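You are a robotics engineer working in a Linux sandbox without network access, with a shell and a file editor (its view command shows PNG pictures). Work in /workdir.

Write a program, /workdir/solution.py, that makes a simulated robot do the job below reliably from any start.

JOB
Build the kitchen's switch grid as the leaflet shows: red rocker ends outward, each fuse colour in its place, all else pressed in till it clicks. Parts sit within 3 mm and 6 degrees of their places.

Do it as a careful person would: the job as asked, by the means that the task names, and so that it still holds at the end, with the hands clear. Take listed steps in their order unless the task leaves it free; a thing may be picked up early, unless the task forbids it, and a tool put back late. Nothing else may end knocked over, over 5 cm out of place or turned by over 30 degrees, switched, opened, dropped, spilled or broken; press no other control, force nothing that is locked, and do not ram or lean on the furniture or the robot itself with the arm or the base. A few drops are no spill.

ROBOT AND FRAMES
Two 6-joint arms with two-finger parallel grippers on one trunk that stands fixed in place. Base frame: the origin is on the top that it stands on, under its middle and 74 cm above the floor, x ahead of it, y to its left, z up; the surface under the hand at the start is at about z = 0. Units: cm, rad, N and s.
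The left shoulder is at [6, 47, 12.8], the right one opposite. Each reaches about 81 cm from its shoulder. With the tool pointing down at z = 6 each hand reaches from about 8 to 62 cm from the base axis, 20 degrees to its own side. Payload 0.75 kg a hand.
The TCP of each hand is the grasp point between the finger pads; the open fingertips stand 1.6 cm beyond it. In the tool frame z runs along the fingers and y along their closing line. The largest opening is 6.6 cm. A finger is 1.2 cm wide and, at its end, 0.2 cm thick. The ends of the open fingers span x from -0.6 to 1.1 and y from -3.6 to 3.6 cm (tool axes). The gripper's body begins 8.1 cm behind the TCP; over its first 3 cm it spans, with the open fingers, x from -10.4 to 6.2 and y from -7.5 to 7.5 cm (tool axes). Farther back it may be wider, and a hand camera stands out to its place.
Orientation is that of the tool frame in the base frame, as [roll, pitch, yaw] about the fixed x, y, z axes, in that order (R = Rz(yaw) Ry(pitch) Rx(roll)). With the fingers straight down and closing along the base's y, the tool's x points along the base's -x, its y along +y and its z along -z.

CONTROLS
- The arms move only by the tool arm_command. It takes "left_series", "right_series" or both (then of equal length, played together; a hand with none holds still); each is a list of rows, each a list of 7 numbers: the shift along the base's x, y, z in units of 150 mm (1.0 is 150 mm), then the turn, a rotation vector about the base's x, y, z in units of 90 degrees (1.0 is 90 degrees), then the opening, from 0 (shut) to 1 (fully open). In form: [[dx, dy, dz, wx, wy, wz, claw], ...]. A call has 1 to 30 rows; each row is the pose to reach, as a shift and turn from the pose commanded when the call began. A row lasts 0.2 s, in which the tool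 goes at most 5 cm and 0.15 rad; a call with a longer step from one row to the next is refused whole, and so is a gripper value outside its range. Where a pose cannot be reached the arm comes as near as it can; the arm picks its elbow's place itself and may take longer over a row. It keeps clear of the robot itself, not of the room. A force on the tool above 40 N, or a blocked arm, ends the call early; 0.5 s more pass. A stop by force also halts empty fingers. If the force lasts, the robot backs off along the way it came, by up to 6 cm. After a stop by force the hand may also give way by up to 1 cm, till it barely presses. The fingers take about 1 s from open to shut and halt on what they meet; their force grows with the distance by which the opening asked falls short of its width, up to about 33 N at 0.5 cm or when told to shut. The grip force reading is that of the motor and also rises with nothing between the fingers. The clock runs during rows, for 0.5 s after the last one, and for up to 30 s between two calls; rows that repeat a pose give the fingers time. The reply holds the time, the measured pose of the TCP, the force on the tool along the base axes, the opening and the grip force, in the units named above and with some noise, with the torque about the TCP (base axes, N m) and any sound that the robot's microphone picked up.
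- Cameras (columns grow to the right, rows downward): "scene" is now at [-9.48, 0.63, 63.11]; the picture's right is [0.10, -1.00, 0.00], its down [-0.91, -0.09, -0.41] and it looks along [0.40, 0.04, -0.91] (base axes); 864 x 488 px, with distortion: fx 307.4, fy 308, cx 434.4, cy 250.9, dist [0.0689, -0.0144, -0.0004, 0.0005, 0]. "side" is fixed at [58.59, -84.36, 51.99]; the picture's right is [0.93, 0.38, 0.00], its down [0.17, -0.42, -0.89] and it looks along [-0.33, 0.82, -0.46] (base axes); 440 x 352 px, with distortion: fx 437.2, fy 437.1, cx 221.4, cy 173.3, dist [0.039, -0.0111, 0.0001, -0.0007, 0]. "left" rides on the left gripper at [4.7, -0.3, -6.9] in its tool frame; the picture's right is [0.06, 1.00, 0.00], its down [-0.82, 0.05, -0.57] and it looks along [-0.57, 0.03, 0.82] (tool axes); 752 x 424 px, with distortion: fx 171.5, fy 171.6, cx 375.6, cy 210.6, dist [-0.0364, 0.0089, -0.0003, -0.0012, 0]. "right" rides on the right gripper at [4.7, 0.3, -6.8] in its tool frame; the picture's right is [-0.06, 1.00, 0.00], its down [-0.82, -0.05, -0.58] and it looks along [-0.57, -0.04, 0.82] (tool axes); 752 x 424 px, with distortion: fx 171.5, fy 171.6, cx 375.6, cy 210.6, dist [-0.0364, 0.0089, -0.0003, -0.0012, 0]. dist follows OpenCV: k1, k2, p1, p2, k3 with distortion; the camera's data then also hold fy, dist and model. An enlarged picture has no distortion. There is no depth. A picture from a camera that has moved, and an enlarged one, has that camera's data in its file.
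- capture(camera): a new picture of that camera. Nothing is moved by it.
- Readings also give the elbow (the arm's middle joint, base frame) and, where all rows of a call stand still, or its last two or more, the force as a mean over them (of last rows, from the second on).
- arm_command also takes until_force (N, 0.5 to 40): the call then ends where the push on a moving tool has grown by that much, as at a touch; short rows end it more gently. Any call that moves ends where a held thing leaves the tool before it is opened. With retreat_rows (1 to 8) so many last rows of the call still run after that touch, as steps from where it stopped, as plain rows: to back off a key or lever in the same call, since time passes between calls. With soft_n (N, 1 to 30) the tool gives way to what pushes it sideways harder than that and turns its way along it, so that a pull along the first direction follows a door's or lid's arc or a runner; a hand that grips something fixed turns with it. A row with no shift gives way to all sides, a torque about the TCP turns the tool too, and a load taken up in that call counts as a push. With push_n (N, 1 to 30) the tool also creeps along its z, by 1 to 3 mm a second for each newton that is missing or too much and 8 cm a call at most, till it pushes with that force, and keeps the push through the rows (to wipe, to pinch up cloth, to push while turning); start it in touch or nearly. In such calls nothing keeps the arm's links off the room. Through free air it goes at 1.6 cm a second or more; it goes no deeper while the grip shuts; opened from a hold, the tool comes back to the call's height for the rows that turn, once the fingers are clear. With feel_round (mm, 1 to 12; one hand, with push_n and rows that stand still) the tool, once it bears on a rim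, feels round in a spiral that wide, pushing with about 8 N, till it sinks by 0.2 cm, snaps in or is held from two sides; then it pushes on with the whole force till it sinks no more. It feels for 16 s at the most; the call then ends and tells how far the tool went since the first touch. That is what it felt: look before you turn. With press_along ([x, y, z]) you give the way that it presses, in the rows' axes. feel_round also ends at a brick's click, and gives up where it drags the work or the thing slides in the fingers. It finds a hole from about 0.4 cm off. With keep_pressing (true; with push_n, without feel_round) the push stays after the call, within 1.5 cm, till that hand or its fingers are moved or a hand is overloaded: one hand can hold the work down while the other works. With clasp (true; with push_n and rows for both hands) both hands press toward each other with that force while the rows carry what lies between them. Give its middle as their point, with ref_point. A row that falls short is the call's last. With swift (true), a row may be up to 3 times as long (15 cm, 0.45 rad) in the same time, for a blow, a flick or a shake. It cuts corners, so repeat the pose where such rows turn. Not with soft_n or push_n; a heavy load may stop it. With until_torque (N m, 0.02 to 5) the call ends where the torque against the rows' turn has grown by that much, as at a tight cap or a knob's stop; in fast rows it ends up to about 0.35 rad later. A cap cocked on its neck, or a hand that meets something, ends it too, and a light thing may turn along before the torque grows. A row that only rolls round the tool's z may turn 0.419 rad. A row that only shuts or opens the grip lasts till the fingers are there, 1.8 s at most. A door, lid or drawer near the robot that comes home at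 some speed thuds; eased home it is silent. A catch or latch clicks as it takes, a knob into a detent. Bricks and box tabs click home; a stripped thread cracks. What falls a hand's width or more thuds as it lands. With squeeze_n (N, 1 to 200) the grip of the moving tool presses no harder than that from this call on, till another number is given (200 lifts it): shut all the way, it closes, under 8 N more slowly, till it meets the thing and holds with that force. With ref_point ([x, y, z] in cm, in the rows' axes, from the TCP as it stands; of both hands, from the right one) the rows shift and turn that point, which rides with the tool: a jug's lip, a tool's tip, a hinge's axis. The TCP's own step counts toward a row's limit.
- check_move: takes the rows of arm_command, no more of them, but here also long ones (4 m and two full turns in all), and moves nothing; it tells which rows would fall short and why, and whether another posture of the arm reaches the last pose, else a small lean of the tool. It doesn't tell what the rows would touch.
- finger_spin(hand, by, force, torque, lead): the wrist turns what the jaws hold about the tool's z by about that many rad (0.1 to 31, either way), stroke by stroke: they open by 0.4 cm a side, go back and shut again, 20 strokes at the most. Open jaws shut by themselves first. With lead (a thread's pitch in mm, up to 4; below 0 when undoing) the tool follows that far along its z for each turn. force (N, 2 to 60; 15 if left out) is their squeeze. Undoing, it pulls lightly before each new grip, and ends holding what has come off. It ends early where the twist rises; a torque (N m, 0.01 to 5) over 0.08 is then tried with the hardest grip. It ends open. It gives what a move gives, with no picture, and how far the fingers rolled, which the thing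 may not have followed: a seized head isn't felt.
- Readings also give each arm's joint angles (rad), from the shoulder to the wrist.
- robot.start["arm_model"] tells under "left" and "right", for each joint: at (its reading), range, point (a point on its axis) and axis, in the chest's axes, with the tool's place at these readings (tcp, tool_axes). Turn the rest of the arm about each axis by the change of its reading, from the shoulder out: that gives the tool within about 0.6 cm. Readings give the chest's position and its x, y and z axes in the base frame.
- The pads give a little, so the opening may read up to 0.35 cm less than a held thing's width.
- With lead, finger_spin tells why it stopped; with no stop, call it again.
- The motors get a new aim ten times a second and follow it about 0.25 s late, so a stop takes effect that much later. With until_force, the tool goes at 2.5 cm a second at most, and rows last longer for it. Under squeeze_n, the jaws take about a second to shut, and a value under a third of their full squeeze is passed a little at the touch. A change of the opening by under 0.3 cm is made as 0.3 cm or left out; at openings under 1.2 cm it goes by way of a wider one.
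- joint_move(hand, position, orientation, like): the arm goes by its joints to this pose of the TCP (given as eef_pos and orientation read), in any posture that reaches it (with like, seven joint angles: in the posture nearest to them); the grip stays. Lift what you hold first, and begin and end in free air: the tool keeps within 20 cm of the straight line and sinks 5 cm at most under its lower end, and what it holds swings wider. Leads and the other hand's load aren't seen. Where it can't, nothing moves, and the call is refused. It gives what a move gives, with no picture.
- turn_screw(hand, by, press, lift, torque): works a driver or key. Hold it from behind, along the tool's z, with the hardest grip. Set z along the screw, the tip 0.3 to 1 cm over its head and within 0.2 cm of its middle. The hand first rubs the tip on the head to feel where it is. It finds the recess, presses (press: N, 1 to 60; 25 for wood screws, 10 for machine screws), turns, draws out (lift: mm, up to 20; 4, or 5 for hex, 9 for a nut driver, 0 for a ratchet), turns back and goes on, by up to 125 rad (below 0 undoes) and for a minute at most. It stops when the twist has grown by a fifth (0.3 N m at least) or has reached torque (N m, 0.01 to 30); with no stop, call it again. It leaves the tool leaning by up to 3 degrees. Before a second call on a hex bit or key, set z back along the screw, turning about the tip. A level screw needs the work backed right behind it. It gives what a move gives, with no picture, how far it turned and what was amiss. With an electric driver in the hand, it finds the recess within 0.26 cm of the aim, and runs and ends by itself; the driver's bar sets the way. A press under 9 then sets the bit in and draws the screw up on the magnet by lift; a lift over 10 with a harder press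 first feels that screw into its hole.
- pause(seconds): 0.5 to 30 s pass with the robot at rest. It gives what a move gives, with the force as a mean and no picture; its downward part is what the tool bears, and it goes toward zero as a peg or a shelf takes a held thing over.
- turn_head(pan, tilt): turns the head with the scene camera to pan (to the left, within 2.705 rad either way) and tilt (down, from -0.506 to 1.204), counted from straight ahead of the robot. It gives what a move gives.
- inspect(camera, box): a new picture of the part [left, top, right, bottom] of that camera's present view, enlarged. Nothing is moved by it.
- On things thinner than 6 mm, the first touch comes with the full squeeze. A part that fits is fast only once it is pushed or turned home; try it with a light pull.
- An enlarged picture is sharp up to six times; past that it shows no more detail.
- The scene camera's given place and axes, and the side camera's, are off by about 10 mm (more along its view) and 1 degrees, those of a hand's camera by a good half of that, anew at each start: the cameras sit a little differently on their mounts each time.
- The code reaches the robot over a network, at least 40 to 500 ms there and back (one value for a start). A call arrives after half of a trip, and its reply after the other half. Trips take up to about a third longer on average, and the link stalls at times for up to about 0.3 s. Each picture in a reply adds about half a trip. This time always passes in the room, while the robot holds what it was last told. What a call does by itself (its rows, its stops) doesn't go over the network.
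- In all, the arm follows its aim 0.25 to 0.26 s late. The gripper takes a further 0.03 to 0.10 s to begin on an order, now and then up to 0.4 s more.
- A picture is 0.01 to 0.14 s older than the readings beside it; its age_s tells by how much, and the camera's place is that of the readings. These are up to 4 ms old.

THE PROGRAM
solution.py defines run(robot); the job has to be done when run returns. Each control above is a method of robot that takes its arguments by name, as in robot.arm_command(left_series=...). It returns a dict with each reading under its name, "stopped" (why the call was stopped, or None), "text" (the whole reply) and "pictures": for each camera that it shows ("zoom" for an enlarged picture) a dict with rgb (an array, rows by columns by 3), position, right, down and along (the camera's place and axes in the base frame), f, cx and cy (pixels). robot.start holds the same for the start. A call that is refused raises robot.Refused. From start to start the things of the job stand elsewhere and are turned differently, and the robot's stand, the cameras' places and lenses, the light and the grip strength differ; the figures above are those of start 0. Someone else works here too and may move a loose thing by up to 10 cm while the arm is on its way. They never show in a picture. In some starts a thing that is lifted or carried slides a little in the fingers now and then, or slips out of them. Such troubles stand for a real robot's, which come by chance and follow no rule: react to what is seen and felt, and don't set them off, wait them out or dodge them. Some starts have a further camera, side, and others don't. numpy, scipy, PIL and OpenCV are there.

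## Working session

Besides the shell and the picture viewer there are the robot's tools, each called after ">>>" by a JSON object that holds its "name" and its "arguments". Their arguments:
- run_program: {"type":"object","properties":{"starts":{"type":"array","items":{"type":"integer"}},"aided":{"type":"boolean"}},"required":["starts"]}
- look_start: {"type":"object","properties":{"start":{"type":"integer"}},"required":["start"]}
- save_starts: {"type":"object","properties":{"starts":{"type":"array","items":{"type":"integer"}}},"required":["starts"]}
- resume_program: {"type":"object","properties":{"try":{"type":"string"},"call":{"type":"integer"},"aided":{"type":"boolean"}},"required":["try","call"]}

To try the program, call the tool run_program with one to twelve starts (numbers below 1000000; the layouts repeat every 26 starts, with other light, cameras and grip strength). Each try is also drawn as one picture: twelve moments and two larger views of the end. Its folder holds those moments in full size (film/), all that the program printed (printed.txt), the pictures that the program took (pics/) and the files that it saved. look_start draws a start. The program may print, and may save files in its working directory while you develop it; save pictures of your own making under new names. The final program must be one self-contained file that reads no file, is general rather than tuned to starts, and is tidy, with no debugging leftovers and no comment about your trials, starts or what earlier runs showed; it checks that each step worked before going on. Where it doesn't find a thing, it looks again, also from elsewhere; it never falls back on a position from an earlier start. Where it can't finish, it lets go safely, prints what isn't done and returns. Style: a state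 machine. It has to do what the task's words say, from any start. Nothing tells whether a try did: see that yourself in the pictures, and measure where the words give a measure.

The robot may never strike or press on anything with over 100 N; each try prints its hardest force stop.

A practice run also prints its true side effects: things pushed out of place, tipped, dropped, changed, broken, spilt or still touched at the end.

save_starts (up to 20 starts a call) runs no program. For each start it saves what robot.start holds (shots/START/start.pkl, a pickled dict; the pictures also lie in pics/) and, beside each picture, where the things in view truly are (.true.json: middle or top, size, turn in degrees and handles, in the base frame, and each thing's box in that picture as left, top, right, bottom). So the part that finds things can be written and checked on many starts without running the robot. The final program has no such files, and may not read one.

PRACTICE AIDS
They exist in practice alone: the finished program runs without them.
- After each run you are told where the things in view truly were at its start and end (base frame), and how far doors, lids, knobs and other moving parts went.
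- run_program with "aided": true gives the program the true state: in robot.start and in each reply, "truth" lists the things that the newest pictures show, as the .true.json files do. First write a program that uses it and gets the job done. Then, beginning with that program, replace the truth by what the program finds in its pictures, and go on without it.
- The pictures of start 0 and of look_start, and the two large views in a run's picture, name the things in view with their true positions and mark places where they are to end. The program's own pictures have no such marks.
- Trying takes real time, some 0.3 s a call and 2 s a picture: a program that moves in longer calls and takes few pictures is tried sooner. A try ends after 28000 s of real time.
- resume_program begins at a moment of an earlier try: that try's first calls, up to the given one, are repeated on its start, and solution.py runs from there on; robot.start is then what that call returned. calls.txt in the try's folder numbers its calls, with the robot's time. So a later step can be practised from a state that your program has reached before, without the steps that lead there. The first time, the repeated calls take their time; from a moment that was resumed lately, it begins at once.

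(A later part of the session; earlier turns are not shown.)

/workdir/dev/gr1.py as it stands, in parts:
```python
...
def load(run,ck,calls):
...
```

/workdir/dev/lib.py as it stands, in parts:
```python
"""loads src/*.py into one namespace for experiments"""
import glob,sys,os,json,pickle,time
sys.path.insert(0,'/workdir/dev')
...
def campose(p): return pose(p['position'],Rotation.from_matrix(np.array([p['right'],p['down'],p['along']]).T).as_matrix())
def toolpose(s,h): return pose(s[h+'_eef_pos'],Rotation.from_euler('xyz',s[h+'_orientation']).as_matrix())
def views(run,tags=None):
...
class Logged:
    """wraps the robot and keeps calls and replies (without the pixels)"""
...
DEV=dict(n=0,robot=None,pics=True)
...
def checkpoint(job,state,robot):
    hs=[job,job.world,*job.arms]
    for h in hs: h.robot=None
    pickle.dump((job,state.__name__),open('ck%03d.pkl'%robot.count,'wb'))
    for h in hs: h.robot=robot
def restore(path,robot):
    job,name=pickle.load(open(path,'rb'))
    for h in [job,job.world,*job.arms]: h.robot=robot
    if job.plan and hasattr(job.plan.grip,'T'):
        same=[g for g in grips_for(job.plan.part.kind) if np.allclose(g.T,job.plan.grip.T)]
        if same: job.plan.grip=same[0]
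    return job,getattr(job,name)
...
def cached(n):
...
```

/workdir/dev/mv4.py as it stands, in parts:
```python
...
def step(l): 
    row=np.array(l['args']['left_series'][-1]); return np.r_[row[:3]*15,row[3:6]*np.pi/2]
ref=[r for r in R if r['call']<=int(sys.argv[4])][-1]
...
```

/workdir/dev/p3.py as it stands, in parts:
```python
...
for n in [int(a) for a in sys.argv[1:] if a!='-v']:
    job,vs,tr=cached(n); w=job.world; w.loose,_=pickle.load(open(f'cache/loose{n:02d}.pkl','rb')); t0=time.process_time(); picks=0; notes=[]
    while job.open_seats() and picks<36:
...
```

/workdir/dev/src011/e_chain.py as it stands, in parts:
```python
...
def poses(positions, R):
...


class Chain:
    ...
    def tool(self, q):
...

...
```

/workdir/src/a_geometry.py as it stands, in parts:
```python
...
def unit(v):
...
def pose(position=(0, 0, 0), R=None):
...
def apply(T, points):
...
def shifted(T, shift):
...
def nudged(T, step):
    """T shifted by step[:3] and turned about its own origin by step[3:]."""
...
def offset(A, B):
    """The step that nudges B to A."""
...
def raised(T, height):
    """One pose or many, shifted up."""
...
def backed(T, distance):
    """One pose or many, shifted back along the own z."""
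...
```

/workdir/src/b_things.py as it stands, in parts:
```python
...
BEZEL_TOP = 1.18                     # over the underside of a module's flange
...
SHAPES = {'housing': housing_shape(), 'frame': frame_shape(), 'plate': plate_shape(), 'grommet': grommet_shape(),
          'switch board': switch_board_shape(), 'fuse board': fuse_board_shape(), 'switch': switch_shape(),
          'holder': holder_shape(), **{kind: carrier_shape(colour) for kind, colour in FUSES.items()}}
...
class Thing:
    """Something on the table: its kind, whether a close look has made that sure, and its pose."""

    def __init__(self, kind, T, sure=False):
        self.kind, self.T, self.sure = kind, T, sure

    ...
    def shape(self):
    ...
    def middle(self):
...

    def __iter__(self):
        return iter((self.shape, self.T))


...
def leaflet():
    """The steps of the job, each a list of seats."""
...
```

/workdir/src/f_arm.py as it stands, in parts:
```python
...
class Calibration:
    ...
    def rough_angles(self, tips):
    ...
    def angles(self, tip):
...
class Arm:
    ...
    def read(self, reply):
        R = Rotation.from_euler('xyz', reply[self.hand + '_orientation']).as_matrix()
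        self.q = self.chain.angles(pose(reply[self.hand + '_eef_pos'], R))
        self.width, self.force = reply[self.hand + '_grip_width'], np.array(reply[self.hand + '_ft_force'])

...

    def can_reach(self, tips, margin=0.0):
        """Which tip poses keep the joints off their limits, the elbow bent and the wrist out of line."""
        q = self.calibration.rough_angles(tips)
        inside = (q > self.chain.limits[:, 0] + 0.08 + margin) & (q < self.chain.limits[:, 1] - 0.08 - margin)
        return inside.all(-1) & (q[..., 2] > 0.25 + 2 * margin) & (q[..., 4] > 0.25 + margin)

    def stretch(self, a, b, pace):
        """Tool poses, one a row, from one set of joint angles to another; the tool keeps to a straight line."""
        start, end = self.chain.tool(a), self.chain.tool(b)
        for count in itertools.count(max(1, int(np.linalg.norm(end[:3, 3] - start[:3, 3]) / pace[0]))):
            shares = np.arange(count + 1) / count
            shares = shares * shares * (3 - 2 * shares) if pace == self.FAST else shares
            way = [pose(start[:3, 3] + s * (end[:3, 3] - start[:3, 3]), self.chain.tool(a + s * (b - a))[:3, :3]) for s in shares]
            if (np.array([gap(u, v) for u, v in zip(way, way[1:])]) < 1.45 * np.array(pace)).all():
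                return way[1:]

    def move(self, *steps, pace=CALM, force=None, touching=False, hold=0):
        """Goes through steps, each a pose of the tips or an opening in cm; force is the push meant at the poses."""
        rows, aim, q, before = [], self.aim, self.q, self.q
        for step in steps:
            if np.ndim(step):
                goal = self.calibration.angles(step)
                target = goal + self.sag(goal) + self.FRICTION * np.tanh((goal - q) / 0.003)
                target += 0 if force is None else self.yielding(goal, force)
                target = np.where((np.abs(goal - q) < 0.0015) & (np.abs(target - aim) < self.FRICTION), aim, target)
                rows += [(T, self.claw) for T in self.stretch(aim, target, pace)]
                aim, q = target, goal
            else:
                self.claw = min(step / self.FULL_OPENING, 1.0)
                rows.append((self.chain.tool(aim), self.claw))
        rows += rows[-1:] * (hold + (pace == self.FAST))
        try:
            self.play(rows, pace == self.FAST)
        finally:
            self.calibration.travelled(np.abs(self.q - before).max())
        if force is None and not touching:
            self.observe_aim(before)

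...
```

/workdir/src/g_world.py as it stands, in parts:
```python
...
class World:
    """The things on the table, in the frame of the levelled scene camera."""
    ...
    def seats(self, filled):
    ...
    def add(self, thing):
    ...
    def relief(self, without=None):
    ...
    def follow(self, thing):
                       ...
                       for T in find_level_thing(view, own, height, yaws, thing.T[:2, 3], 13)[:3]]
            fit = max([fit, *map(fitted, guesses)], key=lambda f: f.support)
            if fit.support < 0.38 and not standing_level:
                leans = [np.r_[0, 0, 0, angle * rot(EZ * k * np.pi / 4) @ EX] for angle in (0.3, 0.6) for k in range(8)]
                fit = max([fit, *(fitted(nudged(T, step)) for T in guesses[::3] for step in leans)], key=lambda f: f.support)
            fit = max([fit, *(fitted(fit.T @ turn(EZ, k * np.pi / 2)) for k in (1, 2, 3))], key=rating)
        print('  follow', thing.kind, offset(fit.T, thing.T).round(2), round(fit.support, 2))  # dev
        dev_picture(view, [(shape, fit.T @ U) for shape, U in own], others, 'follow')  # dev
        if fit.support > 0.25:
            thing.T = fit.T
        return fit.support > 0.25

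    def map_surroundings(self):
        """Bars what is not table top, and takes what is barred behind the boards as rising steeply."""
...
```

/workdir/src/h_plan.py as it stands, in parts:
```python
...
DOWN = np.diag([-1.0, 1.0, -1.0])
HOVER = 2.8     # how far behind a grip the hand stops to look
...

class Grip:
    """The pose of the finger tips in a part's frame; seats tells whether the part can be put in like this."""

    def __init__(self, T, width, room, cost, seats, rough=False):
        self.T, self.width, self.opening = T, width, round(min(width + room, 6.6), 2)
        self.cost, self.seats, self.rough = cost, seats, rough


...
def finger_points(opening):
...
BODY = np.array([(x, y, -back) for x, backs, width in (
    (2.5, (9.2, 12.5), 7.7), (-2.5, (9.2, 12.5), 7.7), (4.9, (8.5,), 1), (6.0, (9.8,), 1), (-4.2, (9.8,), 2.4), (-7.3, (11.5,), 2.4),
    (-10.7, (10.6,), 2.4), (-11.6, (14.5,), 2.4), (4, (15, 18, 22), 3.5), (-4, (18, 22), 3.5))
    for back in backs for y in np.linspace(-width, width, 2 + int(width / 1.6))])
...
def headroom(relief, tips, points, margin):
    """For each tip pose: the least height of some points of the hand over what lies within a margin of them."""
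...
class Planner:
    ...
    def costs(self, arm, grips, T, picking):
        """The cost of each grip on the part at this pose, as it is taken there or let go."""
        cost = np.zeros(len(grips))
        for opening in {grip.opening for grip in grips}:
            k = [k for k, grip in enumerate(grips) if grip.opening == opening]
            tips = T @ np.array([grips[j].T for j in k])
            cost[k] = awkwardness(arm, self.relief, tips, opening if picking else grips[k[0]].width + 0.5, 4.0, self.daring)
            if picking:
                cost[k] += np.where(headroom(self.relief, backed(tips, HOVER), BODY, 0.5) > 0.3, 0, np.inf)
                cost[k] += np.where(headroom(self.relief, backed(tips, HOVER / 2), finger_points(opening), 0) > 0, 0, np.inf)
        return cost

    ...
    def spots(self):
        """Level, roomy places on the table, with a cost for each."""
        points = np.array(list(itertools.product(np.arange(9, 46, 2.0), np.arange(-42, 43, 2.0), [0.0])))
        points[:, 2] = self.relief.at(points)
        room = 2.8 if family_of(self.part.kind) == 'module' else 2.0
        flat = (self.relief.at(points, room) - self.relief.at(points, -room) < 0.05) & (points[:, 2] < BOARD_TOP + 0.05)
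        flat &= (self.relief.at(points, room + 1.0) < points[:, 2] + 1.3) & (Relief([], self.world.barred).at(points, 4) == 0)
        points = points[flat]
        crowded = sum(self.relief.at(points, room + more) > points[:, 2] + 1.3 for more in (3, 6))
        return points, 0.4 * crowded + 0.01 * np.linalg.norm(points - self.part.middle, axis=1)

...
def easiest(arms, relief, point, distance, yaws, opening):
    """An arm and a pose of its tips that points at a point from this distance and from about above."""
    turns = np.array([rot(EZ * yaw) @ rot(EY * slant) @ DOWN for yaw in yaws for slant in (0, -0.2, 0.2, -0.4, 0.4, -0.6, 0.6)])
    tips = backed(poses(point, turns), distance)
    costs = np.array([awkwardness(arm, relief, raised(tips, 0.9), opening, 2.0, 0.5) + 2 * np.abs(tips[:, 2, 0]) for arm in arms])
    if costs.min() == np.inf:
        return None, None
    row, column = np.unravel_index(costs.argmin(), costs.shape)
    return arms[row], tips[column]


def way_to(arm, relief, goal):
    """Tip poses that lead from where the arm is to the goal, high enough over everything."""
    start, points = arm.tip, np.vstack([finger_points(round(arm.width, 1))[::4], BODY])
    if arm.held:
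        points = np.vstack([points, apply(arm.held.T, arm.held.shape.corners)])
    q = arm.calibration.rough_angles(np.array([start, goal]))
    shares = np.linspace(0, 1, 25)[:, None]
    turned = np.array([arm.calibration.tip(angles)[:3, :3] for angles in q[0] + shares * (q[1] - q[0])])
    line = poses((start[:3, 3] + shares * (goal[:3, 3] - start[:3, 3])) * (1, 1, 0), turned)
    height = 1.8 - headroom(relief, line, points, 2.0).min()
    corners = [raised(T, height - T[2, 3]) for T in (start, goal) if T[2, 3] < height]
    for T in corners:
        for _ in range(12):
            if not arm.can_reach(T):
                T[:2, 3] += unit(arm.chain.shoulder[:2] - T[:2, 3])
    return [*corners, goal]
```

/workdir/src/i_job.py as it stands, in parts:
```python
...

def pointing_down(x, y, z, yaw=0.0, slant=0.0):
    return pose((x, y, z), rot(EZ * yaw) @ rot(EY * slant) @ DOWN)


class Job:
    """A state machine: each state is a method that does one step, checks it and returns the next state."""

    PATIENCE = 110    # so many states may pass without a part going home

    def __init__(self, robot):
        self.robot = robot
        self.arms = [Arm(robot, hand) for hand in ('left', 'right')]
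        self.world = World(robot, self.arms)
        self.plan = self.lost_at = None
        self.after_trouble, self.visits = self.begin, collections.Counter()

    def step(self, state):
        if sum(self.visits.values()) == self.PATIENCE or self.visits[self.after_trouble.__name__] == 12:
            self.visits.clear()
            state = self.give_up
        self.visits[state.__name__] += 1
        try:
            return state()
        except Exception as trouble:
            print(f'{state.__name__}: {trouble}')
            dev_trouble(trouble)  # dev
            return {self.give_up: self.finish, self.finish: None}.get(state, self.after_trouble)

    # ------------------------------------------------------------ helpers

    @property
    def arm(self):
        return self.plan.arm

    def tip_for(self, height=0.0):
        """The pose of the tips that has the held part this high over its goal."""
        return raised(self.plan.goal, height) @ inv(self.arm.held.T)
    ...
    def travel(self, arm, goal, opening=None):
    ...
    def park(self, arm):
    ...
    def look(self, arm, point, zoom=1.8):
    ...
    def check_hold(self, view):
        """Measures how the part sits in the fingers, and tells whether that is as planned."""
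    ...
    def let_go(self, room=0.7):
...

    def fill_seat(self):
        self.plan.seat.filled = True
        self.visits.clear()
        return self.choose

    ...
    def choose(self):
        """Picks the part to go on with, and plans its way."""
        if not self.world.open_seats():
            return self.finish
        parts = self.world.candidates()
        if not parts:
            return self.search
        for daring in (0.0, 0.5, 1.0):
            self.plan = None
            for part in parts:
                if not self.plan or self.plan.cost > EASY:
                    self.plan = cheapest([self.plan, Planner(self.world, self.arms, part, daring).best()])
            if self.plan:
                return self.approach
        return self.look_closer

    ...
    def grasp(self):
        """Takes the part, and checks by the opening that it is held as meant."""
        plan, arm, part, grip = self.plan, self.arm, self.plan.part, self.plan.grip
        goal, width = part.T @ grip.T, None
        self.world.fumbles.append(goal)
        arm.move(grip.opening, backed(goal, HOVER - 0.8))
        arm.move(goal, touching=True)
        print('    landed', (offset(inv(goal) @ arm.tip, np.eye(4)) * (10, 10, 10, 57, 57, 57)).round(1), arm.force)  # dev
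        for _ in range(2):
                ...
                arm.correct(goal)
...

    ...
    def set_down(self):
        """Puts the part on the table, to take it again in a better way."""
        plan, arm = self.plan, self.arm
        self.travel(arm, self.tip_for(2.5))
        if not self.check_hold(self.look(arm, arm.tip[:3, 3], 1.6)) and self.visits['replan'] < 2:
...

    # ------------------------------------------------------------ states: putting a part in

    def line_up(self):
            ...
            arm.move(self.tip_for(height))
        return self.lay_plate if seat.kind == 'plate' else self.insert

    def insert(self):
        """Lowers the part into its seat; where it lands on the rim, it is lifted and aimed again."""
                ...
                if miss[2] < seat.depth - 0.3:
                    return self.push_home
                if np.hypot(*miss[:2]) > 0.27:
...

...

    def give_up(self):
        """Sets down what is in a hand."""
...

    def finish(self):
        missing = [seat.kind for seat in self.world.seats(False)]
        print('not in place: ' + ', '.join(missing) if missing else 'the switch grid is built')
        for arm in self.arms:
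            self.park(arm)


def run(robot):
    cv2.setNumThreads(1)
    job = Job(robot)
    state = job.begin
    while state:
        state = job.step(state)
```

```bash
cd /workdir; python - <<'EOF'
def sub(path, a, b):
    s=open(path).read(); assert s.count(a)==1, (path,a,s.count(a)); open(path,'w').write(s.replace(a,b))
def between(path, a, b, new):
    s=open(path).read(); i=s.index(a); j=s.index(b,i) if b else len(s); open(path,'w').write(s[:i]+new+s[j:])
J='src/i_job.py'
between(J,"    PATIENCE =","    def __init__","")
between(J,"    def step(","    # ------------------------------------------------------------ helpers",'''    def step(self, state):
        """Runs a state and returns the next one, or None where too many have passed without a part going home."""
        self.visits[state.__name__] += 1
        if sum(self.visits.values()) > 120 or self.visits[self.after_trouble.__name__] > 8:
            return None
        try:
            return state()
        except Exception as trouble:
            print(f'{state.__name__}: {trouble}')
            dev_trouble(trouble)  # dev
            return self.after_trouble

''')
sub(J,"arm.move(goal, touching=True)\n        print('    landed'","arm.move(goal)\n        print('    landed'")
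sub(J,"            return self.finish\n        parts","            return None\n        parts")
between(J,'''        plan, arm = self.plan, self.arm
        self.travel(arm, self.tip_for(2.5))''',"    # ------------------------------------------------------------ states: putting",'''        self.travel(self.arm, self.tip_for(2.5))
        if not self.check_hold(self.look(self.arm, self.arm.tip[:3, 3], 1.6)) and self.visits['replan'] < 2:
            return self.replan
        self.lower()
        return self.choose

''')
sub(J,"    def fill_seat(self):",'''    def lower(self):
        """Brings the held part down to its goal on the table, and leaves it there."""
        plan, arm = self.plan, self.arm
        arm.move(self.tip_for(0.6))
        arm.move(self.tip_for(), force=-1.5 * EZ, pace=arm.SLOW)
        print('    down', (offset(arm.tip, self.tip_for()) * (10, 10, 10, 57, 57, 57)).round(1), arm.force)  # dev
        T = arm.tip @ arm.held.T
        self.world.add(Thing(arm.held.kind, pose((*T[:2, 3], plan.goal[2, 3]), plan.goal[:3, :3]), arm.held.sure))
        self.let_go(plan.grip.opening - plan.grip.width + 0.3)

    def fill_seat(self):''')
between(J,"    def give_up(self):",None,'''    def finish(self):
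        """Puts back what is still in a hand, takes the hands away and tells what is not done."""
        for arm in self.arms:
            with contextlib.suppress(Exception):
                if arm.held:
                    self.plan.goal = self.plan.part.T
                    self.travel(arm, self.tip_for(2.5))
                    self.lower()
            with contextlib.suppress(Exception):
                self.park(arm)
        missing = [seat.kind for seat in self.world.seats(False)]
        print('not in place: ' + ', '.join(missing) if missing else 'the switch grid is built')


def run(robot):
    cv2.setNumThreads(1)
    job = Job(robot)
    state = job.begin
    while state:
        state = job.step(state)
    job.finish()
''')
sub('src/g_world.py','''        if fit.support > 0.25:
            thing.T = fit.T
        return fit.support > 0.25

    def map_surr''','''        distance, angle = gap(fit.T, thing.T)
        if fit.support > 0.25 and (standing_level or distance + 7 * angle > 0.4):
            thing.T = fit.T
        return fit.support > 0.25

    def map_surr''')
s=open('dev/lib.py').read()
s+='''
def dev_trouble(e):
    import traceback
    print('TROUBLE',type(e).__name__)
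    if not isinstance(e,Trouble): traceback.print_exc(file=sys.stdout); DEV['bugs']=DEV.get('bugs',0)+1
def dev_run(robot,job=None,state=None,until=lambda job,state:False,tmax=1500,every=('choose','line_up','lay_plate','recover')):
    cv2.setNumThreads(1); t0=robot.t
    try:
        if job is None: job=Job(robot); state=job.begin
        while state and robot.t-t0<tmax and DEV.get('bugs',0)<4 and not until(job,state):
            print(f'[{robot.count} {robot.t:.0f}s cpu{time.process_time():.0f}] {state.__name__}')
            if state.__name__ in every: checkpoint(job,state,robot)
            state=job.step(state)
        if not state: job.finish()
    finally: robot.save(); print(' \\n'*900)
    return job
'''
s=s.replace("""    hs=[job,job.world,*job.arms]
    for h in hs: h.robot=None
    pickle.dump((job,state.__name__),open('ck%03d.pkl'%robot.count,'wb'))
""","""    hs=[job,job.world,*job.arms]
    for h in hs: h.robot=None
    with gzip.open('ck%03d.pkl'%robot.count,'wb',1) as f: pickle.dump((job,state.__name__),f)
""").replace("job,name=pickle.load(open(path,'rb'))","job,name=pickle.load((gzip.open if open(path,'rb').read(2)==b'\\x1f\\x8b' else open)(path,'rb'))").replace("import glob,sys,","import gzip,glob,sys,")
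open('dev/lib.py','w').write(s)
EOF
cat > dev/full.py <<'EOF'
import sys; sys.path.insert(0,'/workdir/dev')
from lib import *
def run(robot):
    robot=DEV['robot']=Logged(robot); dev_run(robot)
EOF
cat > dev/build.py <<'EOF'
# concatenates src/*.py without the dev lines
import glob,sys
text=''.join(open(f).read() for f in sorted(glob.glob('/workdir/src/*.py')))
text='\n'.join(l for l in text.split('\n') if not l.endswith('# dev'))
head=open('/workdir/dev/head.txt').read()
open(sys.argv[1] if len(sys.argv)>1 else '/workdir/solution.py','w').write(head+text)
EOF
cat > dev/head.txt <<'EOF'
"""Builds the switch grid: grommets, frame, switches, fuse holders, fuse carriers and cover plate, in this order.

Everything is found by fitting its shape to pictures. A planner picks arm and grip, and stands a part up on the
table first where it cannot be put in as it lies. The state machine is the class Job, at the end of the file."""

EOF
cat > dev/mock.py <<'EOF'
# logic test of the state machine: ideal arms, no vision
from lib import *
import lib,random,io,contextlib
DEV['pics']=False; cv2.setNumThreads(1); V='-v' in sys.argv; CHAOS=0.12*('-c' in sys.argv)
class Fake:
    class Refused(Exception): pass
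    def __init__(s,job): s.job=job; s.t=0; s.count=0; s.cmd={a.hand:a.chain.tool(a.aim) for a in job.arms}; s.w={a.hand:6.6 for a in job.arms}; s.rows=0
    def save(s): pass
    def arm_command(s,swift=False,**k):
        hand='left' if 'left_series' in k else 'right'; rows=np.array(k[hand+'_series']); job=s.job; arm=[a for a in job.arms if a.hand==hand][0]
        assert 1<=len(rows)<=30 and np.isfinite(rows).all() and 0<=rows[:,6].min() and rows[:,6].max()<=1
        Ts=[s.cmd[hand]]+[nudged(s.cmd[hand],np.r_[r[:3]*15,r[3:6]*np.pi/2]) for r in rows]
        for a,b in zip(Ts,Ts[1:]): d,an=gap(a,b); assert d<=5*(1+2*swift) and an<=0.15*(1+2*swift),(d,an)
        s.cmd[hand]=Ts[-1]; s.t+=0.2*len(rows)+0.9; s.count+=1
        q=arm.chain.angles(Ts[-1]); assert (q>arm.chain.limits[:,0]-0.02).all() and (q<arm.chain.limits[:,1]+0.02).all(),('limit',q)
        q=q-arm.sag(q); q-=np.clip(q-arm.q,-arm.FRICTION,arm.FRICTION); T=arm.chain.tool(q); heard=None; F=np.zeros(3); stopped=None
        st=s.state
        if st in('insert','push_home','press','lay_plate'):
            tip=arm.calibration.tip(q); floor=job.tip_for(0.7*(st=='lay_plate'))[2,3] if arm.held else job.plan.goal[2,3]+(BEZEL_TOP if job.plan.seat.kind in('switch','holder') else SHAPES[job.plan.seat.kind].high[2])
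            if st=='insert' and random.random()<4*CHAOS: floor+=job.plan.seat.depth
            if tip[2,3]<floor: F[2]=8*(floor-tip[2,3]); T=raised(T,floor-tip[2,3]); heard='snap' if F[2]>18 and random.random()>4*CHAOS else None
        if rows[-1,6]>0: s.w[hand]=rows[-1,6]*6.68
        elif st=='grasp': s.w[hand]=job.plan.grip.width-0.1 if random.random()>CHAOS else 0.0
        elif not arm.held: s.w[hand]=0.0
        if swift and random.random()<CHAOS/4: stopped='force'
        return {hand+'_eef_pos':T[:3,3],hand+'_orientation':Rotation.from_matrix(T[:3,:3]).as_euler('xyz'),hand+'_grip_width':s.w[hand],hand+'_ft_force':F,'stopped':stopped,'text':'','heard':heard}
Arm.look=lambda s,*a,**k:None; World.orient=lambda *a:True; World.follow=lambda *a:True; World.survey=lambda s:None; World.parts_in=lambda *a:[]
def examine(w,view,part,hand):
    if random.random()<2*CHAOS: part.T=shifted(part.T,(0.4,0,0))
    return random.random()>CHAOS
World.examine=examine; Job.sight_seat=lambda *a:random.random()>CHAOS/2
def hold(j,view):
    if random.random()<CHAOS/2: g=j.plan.grip; j.plan.grip=Grip(g.T,g.width,g.opening-g.width,0,g.seats and random.random()<.5); return False
    return True
Job.check_hold=hold
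def check_seat(j): return j.press if j.visits['press']<2 else j.fill_seat()
Job.check_seat=check_seat
for n in [int(a) for a in sys.argv[1:] if a[0]!='-']:
    random.seed(n); old,vs,tr=cached(n); w=old.world; w.loose,_=pickle.load(open(f'cache/loose{n:02d}.pkl','rb')); w.steps=leaflet()
    job=Job.__new__(Job); job.arms,job.world,job.plan,job.lost_at,job.visits=old.arms,w,None,None,collections.Counter(); job.after_trouble=job.recover
    r=job.robot=Fake(job); t0=time.process_time(); C=collections.Counter(); out=io.StringIO()
    for a in job.arms: a.robot=r; a.clicked=False
    state=job.search if CHAOS else job.choose
    with contextlib.redirect_stdout(sys.stdout if V else out):
        while state:
            r.state=state.__name__; C[r.state]+=1; print(f'[{r.count} {r.t:.0f}]',r.state); state=job.step(state)
        job.finish()
    t=out.getvalue()
    print(n,'t %.0f calls %d cpu %.0f'%(r.t,r.count,time.process_time()-t0),dict(C),t.strip().split('\n')[-1])
    if 'Traceback' in t: i=t.index('Traceback'); print(t[i-300:i+1500])
EOF
sed -i 's/^    def __iter__(self):$/    def __iter__(self):/' src/b_things.py
cd dev; export OMP_NUM_THREADS=1; (python mock.py 0 1 2 > /tmp/a.log 2>&1 & python mock.py -c 3 4 > /tmp/b.log 2>&1; wait; cat /tmp/a.log /tmp/b.log)
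```

```text
0 t 308 calls 189 cpu 5 {'choose': 18, 'approach': 18, 'grasp': 17, 'line_up': 10, 'insert': 10, 'push_home': 10, 'set_down': 7, 'recover': 9} not in place: holder, brown fuse, red fuse, brown fuse, black fuse, plate
1] set_down
    down [-0.4 -0.5 -1.2 -0.1 -0.1  0.1] [0. 0. 0.]
[179 290] choose
[179 290] approach
  PLAN right holder [  9.5 -18.3   1.2] tilt 90 w2.5 slant 55 -> -34 seat [28.4 -2.6  6.3] cost 2.6
approach: ('limit', array([ 2.125, -1.597,  1.387, -0.764,  2.401,  1.863]))
TROUBLE AssertionError
Traceback (most recent call last):
  File "/workdir/src/i_job.py", line 25, in step
    return state()
  File "/workdir/src/i_job.py", line 207, in approach
    self.travel(arm, backed(part.T @ plan.grip.T, HOVER), plan.grip.opening)
    ~~~~~~~~~~~^^^^^^^^^^^^^^^^^^^^^^^^^^^^^^^^^^^^^^^^^^^^^^^^^^^^^^^^^^^^^
  File "/workdir/src/i_job.py", line 53, in travel
    arm.move(*way, pace=arm.FAST)
    ~~~~~~~~^^^^^^^^^^^^^^^^^^^^^
  File "/workdir/src/f_arm.py", line 169, in move
    self.play(rows, pace == self.FAST)
    ~~~~~~~~~^^^^^^^^^^^^^^^^^^^^^^^^^
  File "/workdir/src/f_arm.py", line 199, in play
    stopped = self.command([[*(step[:3] / 15).tolist(), *(step[3:] / (np.pi / 2)).tolist(), float(claw)]
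  File "/workdir/src/f_arm.py", line 187, in command
    reply = self.robot.arm_command(**{self.hand + '_series': series}, **options)
  File "/workdir/dev/mock.py", line 15, in arm_command
    q=arm.chain.angles(Ts[-1]); assert (q>arm.chain.limits[:,0]-0.02).all() and (q<arm.chain.limits[:,1]+0.02).all(),('limit',q)
                                       ^^^^^^^^^^^^^^^^^^^^^^^^^^^^^^^^^^^^^^^^^^^^^^^^^^^^^^^^^^^^^^^^^^^^^^^^^^^^^
AssertionError: ('limit', array([ 2.125, -1.597,  1.387, -0.764,  2.401,  1.863]))
[180 294] recover
recover: ('limit', array([ 2.127, -1.568,  1.238, -0.869,  2.484,  1.73 ]))
TROUBLE AssertionError
Traceback (most recent call last):
  File "/workdir/src/i_job
1 t 422 calls 261 cpu 8 {'choose': 25, 'approach': 24, 'grasp': 24, 'line_up': 16, 'insert': 15, 'push_home': 15, 'set_down': 8, 'lay_plate': 1, 'check_seat': 1, 'press': 1} the switch grid is built
2 t 402 calls 254 cpu 6 {'choose': 25, 'approach': 24, 'grasp': 24, 'line_up': 16, 'insert': 15, 'push_home': 15, 'set_down': 8, 'lay_plate': 1, 'check_seat': 1, 'press': 1} the switch grid is built
3 t 554 calls 339 cpu 8 {'search': 1, 'choose': 36, 'approach': 35, 'recover': 9, 'grasp': 28, 'line_up': 18, 'insert': 15, 'push_home': 15, 'set_down': 7, 'replan': 3, 'check_seat': 2, 'press': 2, 'lay_plate': 1} the switch grid is built
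4 t 653 calls 410 cpu 11 {'search': 1, 'choose': 36, 'approach': 35, 'recover': 9, 'grasp': 30, 'set_down': 13, 'line_up': 22, 'insert': 16, 'push_home': 16, 'replan': 6, 'check_seat': 4, 'press': 4, 'lay_plate': 1} the switch grid is built
```

```bash
cd /workdir; python - <<'EOF'
def sub(path, a, b):
    s=open(path).read(); assert s.count(a)==1, (path,a,s.count(a)); open(path,'w').write(s.replace(a,b))
def between(path, a, b, new):
    s=open(path).read(); i=s.index(a); j=s.index(b,i) if b else len(s); open(path,'w').write(s[:i]+new+s[j:])
H='src/h_plan.py'
sub(H,'''                cost[k] += np.where(headroom(self.relief, backed(tips, HOVER), BODY, 0.5) > 0.3, 0, np.inf)
''','''                hovers = backed(tips, HOVER)
                cost[k] += np.where(arm.can_reach(hovers, -0.03) & (headroom(self.relief, hovers, BODY, 0.5) > 0.3), 0, np.inf)
''')
between(H,"    corners = [raised(T, height",None,'''    return [*(reachable(arm, raised(T, height - T[2, 3])) for T in (start, goal) if T[2, 3] < height), goal]


def reachable(arm, T):
    """The pose, shifted towards or away from the shoulder as little as the joints allow."""
    outward = unit((T[:3, 3] - arm.chain.shoulder) * (1, 1, 0))
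    options = poses(T[:3, 3] + np.outer(sorted(np.arange(-12, 12.1, 0.5), key=abs), outward), T[:3, :3])
    return options[arm.can_reach(options, -0.04).argmax()]
''')
sub('dev/mock.py',"""        q=arm.chain.angles(Ts[-1]); assert (q>arm.chain.limits[:,0]-0.02).all() and (q<arm.chain.limits[:,1]+0.02).all(),('limit',q)
""","""        Q=arm.chain.angles(np.array(Ts)); over=np.maximum(arm.chain.limits[:,0]-Q,Q-arm.chain.limits[:,1]).max(0); q=Q[-1]
        short=max(gap(arm.chain.tool(a),T)[0] for a,T in zip(Q,Ts)); jump=np.abs(np.diff(Q,axis=0)).max()
        if over.max()>0.0 or short>0.3 or jump>0.75 or Q[:,4].min()<0.15: s.notes.append(f'{s.count} {s.state} over {over.max():.2f} j{over.argmax()+1} short {short:.1f} jump {jump:.2f} q5 {Q[:,4].min():.2f} '+str(Ts[0][:3,3].round(0))+str(Ts[-1][:3,3].round(0)))
        if swift:
            rel=job.world.relief(); tips=np.array([arm.calibration.tip(a-arm.sag(a)) for a in arm.chain.angles(np.array([nudged(a,offset(b,a)*f) for a,b in zip(Ts,Ts[1:]) for f in (0.33,0.67,1)]))])
            pts=np.vstack([BODY,finger_points(round(s.w[hand],1))]+([apply(arm.held.T,arm.held.shape.corners)] if arm.held else [])); h=headroom(rel,tips,pts,0)
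            far=np.linalg.norm(tips[:,:2,3]-tips[0,:2,3],axis=1)>0.6
            if h[far].min(initial=9)<0.3: s.notes.append(f'{s.count} {s.state} HIT {h[far].min():.1f} at '+str(tips[far][h[far].argmin(),:3,3].round(1))+str(tips[0,:3,3].round(0))+str(tips[-1,:3,3].round(0)))
""")
sub('dev/mock.py',"s.rows=0","s.notes=[]")
sub('dev/mock.py',"dict(C),t.strip().split('\\n')[-1])","'picks',C['grasp'],t.strip().split('\\n')[-1],*r.notes,sep='\\n   ' if r.notes else ' ')")
sub('dev/mock.py',"print(n,'t %.0f calls %d cpu %.0f'%(r.t,r.count,time.process_time()-t0),'picks',C['grasp'],t.strip().split('\\n')[-1],","print('%d t %.0f calls %d cpu %.0f picks %d %s'%(n,r.t,r.count,time.process_time()-t0,C['grasp'],t.strip().split('\\n')[-1]),")
EOF
cat > dev/mock.sh <<'EOF'
export OMP_NUM_THREADS=1; cd /workdir/dev
python mock.py $1 $(seq 0 12) > /tmp/a.log 2>&1 & python mock.py $1 $(seq 13 25) > /tmp/b.log 2>&1; wait; cat /tmp/a.log /tmp/b.log
EOF
bash dev/mock.sh | cut -c1-160 | head -120
```

```text
0 t 438 calls 268 cpu 7 picks 25 the switch grid is built
   13 approach over 0.15 j5 short 0.0 jump 0.51 q5 1.00 [24.  1.  9.][15. 19.  4.]
   17 set_down HIT -11.8 at [  9.9 -15.   21.8][19. 20.  2.][  9. -20.   2.]
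   21 approach HIT -11.4 at [  9.2 -14.8  22.2][  8. -19.   5.][24. 45. 24.]
   58 approach HIT -0.1 at [43.  12.7  2.6][21.  3. 10.][43. 13.  3.]
   180 approach over 0.13 j5 short 0.0 jump 0.41 q5 0.92 [  9. -17.   6.][  5. -17.  37.]
   181 approach over 0.13 j5 short 0.0 jump 0.33 q5 1.56 [  5. -17.  37.][  5. -17.   4.]
   185 line_up over 0.10 j5 short 0.0 jump 0.39 q5 0.98 [  7. -18.   2.][29. -4. 13.]
1 t 422 calls 261 cpu 8 picks 24 the switch grid is built
   23 approach HIT -22.6 at [ 8.9 20.9  5.3][ 24. -45.  26.][ 9. 22.  1.]
   27 set_down over 0.45 j5 short 0.0 jump 0.52 q5 0.42 [ 9. 24.  3.][ 46. -33.   6.]
   27 set_down HIT -12.5 at [ 8.9 21.3 15.7][ 9. 24.  2.][ 45. -34.   4.]
   37 set_down HIT -6.9 at [ 8.8 21.4 21.8][13. 14. 29.][ 9. 24.  2.]
   41 approach HIT -15.8 at [ 8.7 20.9 13. ][ 9. 23.  5.][ 24. -45.  24.]
   96 approach HIT 0.2 at [33.1 21.3  2.6][27. 12. 11.][33. 21.  3.]
   249 line_up HIT -0.1 at [13.3  9.7  8.8][ 42. -17.   5.][13. 10.  9.]
2 t 402 calls 254 cpu 6 picks 24 the switch grid is built
   38 approach HIT -0.8 at [30.1 39.3  3.1][26. -1.  9.][30. 39.  3.]
   77 approach HIT -0.3 at [20.4 35.8  3.4][23.  1. 11.][20. 36.  3.]
   95 approach HIT -0.9 at [42.5 12.1  2.8][27.  6. 11.][42. 12.  3.]
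   145 approach HIT 0.1 at [ 36.  -17.9   3.6][29. -5. 11.][ 36. -18.   4.]
3 t 376 calls 228 cpu 4 picks 20 the switch grid is built
   55 approach over 0.01 j5 short 0.0 jump 0.64 q5 1.48 [ 24. -45.  26.][13.  8.  8.]
   55 approach HIT -7.2 at [12.   2.5 23.6][ 24. -45.  27.][13.  8.  5.]
   78 approach over -0.32 j6 short 0.0 jump 1.03 q5 0.21 [28. -5. 13.][20. 18.  6.]
   82 line_up over -0.17 j6 short 0.0 jump 1.78 q5 0.23 [21. 16.  4.][32. -5. 13.]
   143 approach HIT -8.5 at [20.5 10.2 31.3][22. 17.  8.][ 23. -32.  40.]
   144 approach over 0.03 j5 short 0.0 jump 0.40 q5 1.71 [ 22. -32.  42.][ 24. -45.  26.]
4 t 459 calls 278 cpu 8 picks 26 the switch grid is built
   48 approach HIT 0.1 at [21.2 39.9  4. ][31.  5.  9.][21. 40.  4.]
   109 approach HIT -0.0 at [30.1 18.9  3.6][33. 13. 10.][30. 19.  4.]
   199 approach HIT -8.9 at [ 9.3  6.5 22.3][10. 13.  6.][ 24. -45.  24.]
5 t 358 calls 226 cpu 5 picks 21 the switch grid is built
   68 approach HIT -7.4 at [29.1 41.6  5.2][26. 28. 15.][30. 41.  3.]
   72 set_down HIT -7.7 at [28.6 41.2  5.5][30. 41.  3.][17. 27.  5.]
   88 approach HIT 0.2 at [32.3 17.2  3.9][30.  8. 10.][32. 17.  4.]
   150 approach HIT -0.5 at [ 10.8 -30.    3.2][23.  3. 11.][ 11. -30.   3.]
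   200 approach over 0.08 j5 short 0.0 jump 0.61 q5 1.36 [24.  7. 15.][  4. -22.   4.]
6 t 337 calls 214 cpu 5 picks 20 the switch grid is built
   66 approach HIT -1.3 at [35.9 12.4  3.1][31.  3. 11.][36. 12.  3.]
   84 approach HIT 0.3 at [23.2 15.8  4. ][31.  2. 11.][23. 16.  4.]
   123 approach over -0.54 j2 short 0.0 jump 0.79 q5 0.89 [40. -4. 14.][ 29. -24.   9.]
7 t 479 calls 292 cpu 12 picks 28 the switch grid is built
   75 approach HIT 0.1 at [26.7 18.3  3. ][ 24. -44.  24.][27. 18.  3.]
   122 approach HIT 0.1 at [36.  11.4  2.7][37.  5. 11.][36. 11.  3.]
   174 approach HIT -0.4 at [ 32.1 -23.1   3.4][31. -7. 10.][ 32. -23.   3.]
8 t 363 calls 229 cpu 5 picks 21 the switch grid is built
   109 approach HIT 0.1 at [ 23.4 -33.9   3.9][30. -2. 11.][ 23. -34.   4.]
   134 set_down over 0.12 j5 short 0.0 jump 0.39 q5 0.46 [ 21. -21.   4.][19. 25.  8.]
9 t 436 calls 273 cpu 8 picks 26 the switch grid is built
   141 approach HIT -0.3 at [ 29.5 -10.2   3.5][27.  4. 11.][ 29. -10.   4.]
   150 approach HIT -17.3 at [ 10.8 -20.3  11. ][24. 45. 26.][ 11. -22.   2.]
   154 set_down HIT -8.9 at [ 11.2 -20.2  19.6][ 11. -24.   2.][ 9. 14.  4.]
   218 approach over 0.21 j5 short 0.0 jump 0.43 q5 1.15 [ 14. -13.   6.][  9. -15.   4.]
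10 t 371 calls 234 cpu 5 picks 21 the switch grid is built
   37 approach HIT 0.2 at [23.6 31.   3.8][26.  8.  9.][24. 31.  4.]
   93 line_up over -0.14 j5 short 0.0 jump 0.90 q5 0.81 [35. 44.  4.][29.  8. 13.]
   133 approach HIT -1.6 at [ 35.3 -29.7   3.6][23.  6. 11.][ 35. -30.   4.]
   137 line_up over -0.57 j6 short 0.0 jump 0.80 q5 0.64 [ 37. -29.   4.][22. 10. 13.]
   169 set_down HIT -2.8 at [10.7 20.5 25.8][ 32. -31.   2.][12. 24.  4.]
   173 approach HIT -14.3 at [10.5 20.4 14.5][11. 23.  6.][ 24. -45.  24.]
11 t 404 calls 247 cpu 6 picks 23 the switch grid is built
   17 set_down HIT -6.6 at [  8.9 -14.5  28.6][40. 36.  2.][ 10. -20.   2.]
   21 approach over 0.04 j5 short 0.0 jump 0.57 q5 0.98 [  7. -19.   6.][24. 45. 26.]
   21 approach HIT -19.0 at [  8.3 -15.4  16.6][  8. -19.   5.][24. 45. 24.]
   140 approach HIT -1.3 at [ 43.3 -14.7   3.1][22. -0. 11.][ 43. -15.   3.]
   157 approach HIT -3.2 at [  8.9 -13.7  29.1][  9. -21.   6.][24. 45. 24.]
   235 line_up over 0.22 j5 short 0.0 jump 0.57 q5 1.08 [ 46. -27.   4.][16. -5. 12.]
12 t 345 calls 218 cpu 5 picks 20 the switch grid is built
   57 approach HIT -11.4 at [22.2  0.2 23.8][23. -3. 12.][34. 15.  4.]
   129 approach HIT -1.6 at [ 40.2 -13.4   3.3][26.  2. 11.][ 40. -13.   3.]
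   206 line_up HIT 0.1 at [15.9 -2.2  9.2][ 44. -25.   5.][16. -2.  9.]
/workdir/dev/lib.py:93: RuntimeWarning: invalid value encountered in arccos
  tip=p.part.T@p.grip.T; end=p.goal@p.grip.T; a=lambda T:np.degrees(np.arccos(-T[2,2]))*np.sign(-T[2,0]+1e-9)
13 t 453 calls 286 cpu 9 picks 26 the switch grid is built
   39 approach HIT 0.2 at [21.8 44.4  4. ][24. 13.  9.][22. 44.  4.]
   92 approach HIT -1.4 at [29.5 23.9  3.4][23. 11. 10.][30. 24.  3.]
   142 approach over 0.01 j5 short 0.0 jump 0.64 q5 1.48 [24. 45. 26.][13. -8.  8.]
   142 approach HIT -7.2 at [12.  -2.5 23.6][24. 45. 27.][13. -8.  5.]
   164 approach over 0.01 j5 short 0.0 jump 0.64 q5 1.48 [24. 45. 26.][13. -8.  8.]
   164 approach HIT -7.2 at [12.  -2.5 23.6][24. 45. 27.][13. -8.  5.]
   168 line_up over 0.01 j5 short 0.0 jump 0.50 q5 1.25 [13. -8.  5.][23. 13. 13.]
   168 line_up HIT -6.7 at [12.2 -2.2 24.1][13. -7.  4.][22. 13. 11.]
   195 approach over 0.01 j5 short 0.0 jump 0.64 q5 1.48 [24. 45. 26.][13. -8.  8.]
   195 approach HIT -7.2 at [11.9 -2.6 23.6][24. 45. 27.][13. -8.  5.]
   199 line_up over 0.01 j5 short 0.0 jump 0.49 q5 1.24 [13. -8.  5.][20. 13. 13.]
   199 line_up HIT -9.7 at [12.2 -3.  21.2][13. -7.  4.][19. 13. 11.]
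   253 set_down over 0.36 j5 short 0.0 jump 0.34 q5 0.37 [ 13. -20.   3.][ 9. 27.  6.]
14 t 379 calls 234 cpu 5 picks 21 the switch grid is built
   47 approach HIT 0.2 at [24.9 38.6  4.1][41. 10. 11.][25. 39.  4.]
   67 approach HIT 0.2 at [37.8 27.1  3.5][41. 12. 11.][38. 27.  3.]
   143 approach HIT 0.1 at [45.  -5.7  3.7][36.  7. 11.][45. -6.  4.]
15 t 371 calls 232 cpu 5 picks 21 the switch grid is built
   89 approach HIT -0.0 at [18.1 43.7  3.9][30. 10. 11.][18. 44.  4.]
   140 approach HIT -0.4 at [ 17.1 -24.1   3. ][26. 11. 11.][ 17. -24.   3.]
   149 approach HIT -17.3 at [ 10.8 -20.3  11. ][24. 45. 26.][ 11. -22.   2.]
   153 set_down over 0.51 j5 short 1.1 jump 0.42 q5 0.40 [ 11. -24.   4.][ 9. 23.  6.]
   153 set_down HIT -11.8 at [ 10.8 -19.6  16.7][ 11. -24.   1.][ 9. 25.  4.]
   187 line_up over -0.34 j2 short 0.0 jump 0.83 q5 1.24 [37. -6.  7.][25. 11. 14.]
   195 approach over -0.31 j2 short 0.0 jump 0.85 q5 1.29 [25. 13. 14.][20. -9.  9.]
   199 line_up over -0.33 j2 short 0.0 jump 0.82 q5 1.30 [20. -9.  7.][27. 13. 14.]
16 t 469 calls 280 cpu 9 picks 26 the switch grid is built
   78 approach HIT -0.6 at [35.8 19.2  2.9][24. 44. 23.][36. 19.  3.]
   244 approach HIT -13.8 at [ 14.  -17.3  13.7][24. 45. 26.][ 14. -20.   2.]
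17 t 375 calls 227 cpu 5 picks 20 the switch grid is built
   108 line_up over -0.52 j2 short 0.0 jump 0.86 q5 0.53 [ 23. -16.   4.][27.  4. 14.]
   124 approach HIT -3.1 at [ 9.  13.4 29.2][ 9. 19.  7.][ 24. -45.  24.]
   215 line_up HIT 0.0 at [15.6 -1.   9.2][ 44. -26.   5.][16. -1.  9.]
18 t 428 calls 263 cpu 8 picks 25 the switch grid is built
   36 approach HIT 0.1 at [28.8 18.8  3.4][33.  2.  9.][29. 19.  3.]
   135 approach HIT -0.4 at [ 37.4 -15.6   3.6][31. -7. 10.][ 37. -16.   4.]
   177 approach HIT -0.5 at [ 19.6 -33.8   3.7][30. -1. 10.][ 20. -34.   4.]
19 t 371 calls 237 cpu 6 picks 22 the switch grid is built
   36 approach HIT -0.0 at [31.1 34.5  3.6][31.  2.  9.][31. 34.  4.]
   211 approach over 0.23 j5 short 0.0 jump 0.49 q5 1.09 [ 14. -13.   6.][  9. -15.   4.]
20 t 458 calls 285 cpu 8 picks 27 the switch grid is built
   47 line_up over 0.32 j5 short 0.0 jump 0.64 q5 0.94 [36. 28.  4.][11. -1. 12.]
   47 line_up HIT -21.6 at [11.3 -0.9  9.2][35. 29.  3.][11. -1.  9.]
   114 approach HIT -1.1 at [37.2 15.6  3.2][25.  4. 10.][37. 16.  3.]
   170 line_up over -0.45 j3 short 0.0 jump 0.85 q5 0.66 [ 23. -19.   4.][20.  0. 13.]
```

```bash
cd /workdir; python - <<'EOF'
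def sub(path, a, b):
    s=open(path).read(); assert s.count(a)==1, (path,a,s.count(a)); open(path,'w').write(s.replace(a,b))
def between(path, a, b, new):
    s=open(path).read(); i=s.index(a); j=s.index(b,i) if b else len(s); open(path,'w').write(s[:i]+new+s[j:])
H='src/h_plan.py'; F='src/f_arm.py'
between(H,"def way_to",None,'''def climb(arm, T, height):
    """Tip poses that lead up from a pose to a height: straight up, and aside only where the joints demand it."""
    rises = np.arange(height - T[2, 3], 0.3, -0.5)
    straight = [raised(T, rise) for rise in rises if arm.can_reach(raised(T, rise), -0.03)][:1]
    if not len(rises) or (straight and straight[0][2, 3] > height - 0.1):
        return straight
    outward = unit((T[:3, 3] - arm.chain.shoulder) * (1, 1, 0))
    options = poses(raised(T, rises[0])[:3, 3] + np.outer(sorted(np.arange(-12, 12.1, 0.5), key=abs), outward), T[:3, :3])
    return straight + list(options[arm.can_reach(options, -0.03)][:1])


def way_to(arm, relief, goal):
    """Tip poses that lead from where the arm is to the goal, high enough over everything."""
    start, points = arm.tip, np.vstack([finger_points(round(arm.width, 1))[::2], BODY])
    if arm.held:
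        points = np.vstack([points, apply(arm.held.T, arm.held.shape.corners)])
    for margin, detour, height in itertools.product((1.5, 0.5), ([], [pointing_down(27, 22 * arm.side, 22)]), range(4, 23, 2)):
        up, down = [start, *climb(arm, start, height)], [goal, *climb(arm, goal, height)]
        q = arm.calibration.rough_angles(np.array([up[-1], *detour, down[-1]]))
        tips = np.array([arm.calibration.tip(angles) for a, b in zip(q, q[1:]) for angles in np.linspace(a, b, 30)])
        if headroom(relief, tips, points, margin).min() > 1.7:
            return [*up[1:], *detour, *down[::-1]]
    return [*climb(arm, start, 16), *climb(arm, goal, 16)[::-1], goal]
''')
sub(H,"class Grip:","""def pointing_down(x, y, z, yaw=0.0, slant=0.0):
    return pose((x, y, z), rot(EZ * yaw) @ rot(EY * slant) @ DOWN)


class Grip:""")
sub('src/i_job.py','''def pointing_down(x, y, z, yaw=0.0, slant=0.0):
    return pose((x, y, z), rot(EZ * yaw) @ rot(EY * slant) @ DOWN)


''','')
sub(H,"np.arange(9, 46, 2.0)","np.arange(11, 46, 2.0)")
between(F,"    def can_reach","    def move(",'''    def can_reach(self, tips, margin=0.0):
        """Which tip poses keep the joints off their limits, the elbow bent, the wrist out of line and the arm off the mast."""
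        q = self.calibration.rough_angles(tips)
        inside = (q > self.chain.limits[:, 0] + 0.08 + margin) & (q < self.chain.limits[:, 1] - 0.08 - margin)
        wrist, mast = (point - self.chain.shoulder[:2] for point in (backed(tips, self.chain.hand + 1.6)[..., :2, 3], MAST.middle[:2]))
        nearest = wrist * np.clip(wrist @ mast / (wrist * wrist).sum(-1), 0, 1)[..., None]
        clear = np.linalg.norm(nearest - mast, axis=-1) > 12 + 20 * margin
        return inside.all(-1) & (q[..., 2] > 0.25 + 2 * margin) & (q[..., 4] > 0.25 + margin) & clear

    def stretch(self, a, b, pace):
        """Tool poses, one a row, from one set of joint angles to another; on a short way the tool keeps to a straight line."""
        start, end = self.chain.tool(a), self.chain.tool(b)
        distance, angle = gap(start, end)
        for count in itertools.count(max(1, int(distance / pace[0]))):
            shares = np.arange(count + 1) / count
            shares = shares * shares * (3 - 2 * shares) if pace == self.FAST else shares
            if distance < 22 and angle < (0.1 if pace == self.FAST else 0.5):
                way = [nudged(start, share * offset(end, start)) for share in shares]
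            else:
                way = [self.chain.tool(a + share * (b - a)) for share in shares]
            if (np.array([gap(u, v) for u, v in zip(way, way[1:])]) < 1.45 * np.array(pace)).all():
                return way[1:]

''')
sub('dev/mock.py',"finger_points(round(s.w[hand],1))","finger_points(round(rows[-1,6]*6.68 or s.w[hand],1))")
sub('dev/lib.py',"np.arccos(-T[2,2])","np.arccos(min(1,-T[2,2]))")
EOF
bash dev/mock.sh | cut -c1-130 | head -120
```

```text
0 t 444 calls 274 cpu 8 picks 26 the switch grid is built
1 t 445 calls 274 cpu 10 picks 25 the switch grid is built
   262 line_up HIT -15.4 at [12.1  0.6 15.1][ 42. -17.   4.][13. 10. 10.]
2 t 397 calls 252 cpu 7 picks 24 the switch grid is built
   77 approach HIT -0.0 at [20.4 35.8  3.4][24.  1. 11.][20. 36.  3.]
3 t 382 calls 234 cpu 6 picks 21 the switch grid is built
   78 approach over -0.32 j6 short 0.0 jump 0.84 q5 0.22 [28. -5. 13.][20. 18.  6.]
   82 line_up over -0.17 j6 short 0.0 jump 1.26 q5 0.22 [21. 16.  4.][35. -6. 13.]
4 t 464 calls 285 cpu 8 picks 27 the switch grid is built
   105 approach HIT 0.1 at [30.1 18.9  3.6][33. 13. 10.][30. 19.  4.]
5 t 358 calls 226 cpu 5 picks 21 the switch grid is built
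   68 approach HIT -0.7 at [25.3 42.6 14.9][31. 36. 26.][30. 41.  3.]
   72 set_down over 0.06 j6 short 0.0 jump 6.11 q5 0.36 [31. 41.  3.][18. 28.  7.]
6 t 337 calls 214 cpu 4 picks 20 the switch grid is built
7 t 470 calls 285 cpu 12 picks 27 the switch grid is built
8 t 360 calls 228 cpu 6 picks 21 the switch grid is built
9 t 417 calls 262 cpu 9 picks 25 the switch grid is built
10 t 356 calls 224 cpu 6 picks 20 the switch grid is built
   133 approach HIT -1.6 at [ 35.3 -29.7   3.6][23.  6. 11.][ 35. -30.   4.]
11 t 395 calls 244 cpu 7 picks 22 the switch grid is built
   232 line_up HIT 0.0 at [15.7 -4.8  9.2][ 45. -27.   5.][16. -5.  9.]
12 t 350 calls 224 cpu 6 picks 21 the switch grid is built
   212 line_up HIT 0.0 at [15.8 -2.   9.1][ 44. -25.   5.][16. -2.  9.]
13 t 462 calls 295 cpu 10 picks 27 the switch grid is built
14 t 389 calls 242 cpu 8 picks 22 the switch grid is built
15 t 355 calls 220 cpu 7 picks 20 the switch grid is built
   89 approach HIT 0.3 at [18.1 43.7  3.9][30. 10. 11.][18. 44.  4.]
16 t 483 calls 289 cpu 11 picks 27 the switch grid is built
17 t 383 calls 235 cpu 5 picks 21 the switch grid is built
   223 line_up HIT 0.0 at [15.6 -1.   9.2][ 44. -26.   5.][16. -1.  9.]
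18 t 438 calls 266 cpu 7 picks 25 the switch grid is built
19 t 370 calls 237 cpu 6 picks 22 the switch grid is built
20 t 471 calls 291 cpu 10 picks 27 the switch grid is built
   47 line_up HIT -22.0 at [11.3 -1.1  8.8][36. 28.  5.][11. -1.  9.]
21 t 540 calls 322 cpu 16 picks 31 the switch grid is built
22 t 401 calls 251 cpu 7 picks 24 the switch grid is built
23 t 409 calls 251 cpu 9 picks 24 the switch grid is built
24 t 432 calls 270 cpu 10 picks 26 the switch grid is built
   98 set_down over -0.39 j3 short 0.0 jump 0.77 q5 0.85 [18. 34.  3.][26. 33.  6.]
   159 line_up over -0.32 j2 short 0.0 jump 0.82 q5 1.07 [ 27. -10.   7.][32. 12. 13.]
25 t 459 calls 284 cpu 10 picks 27 the switch grid is built
```

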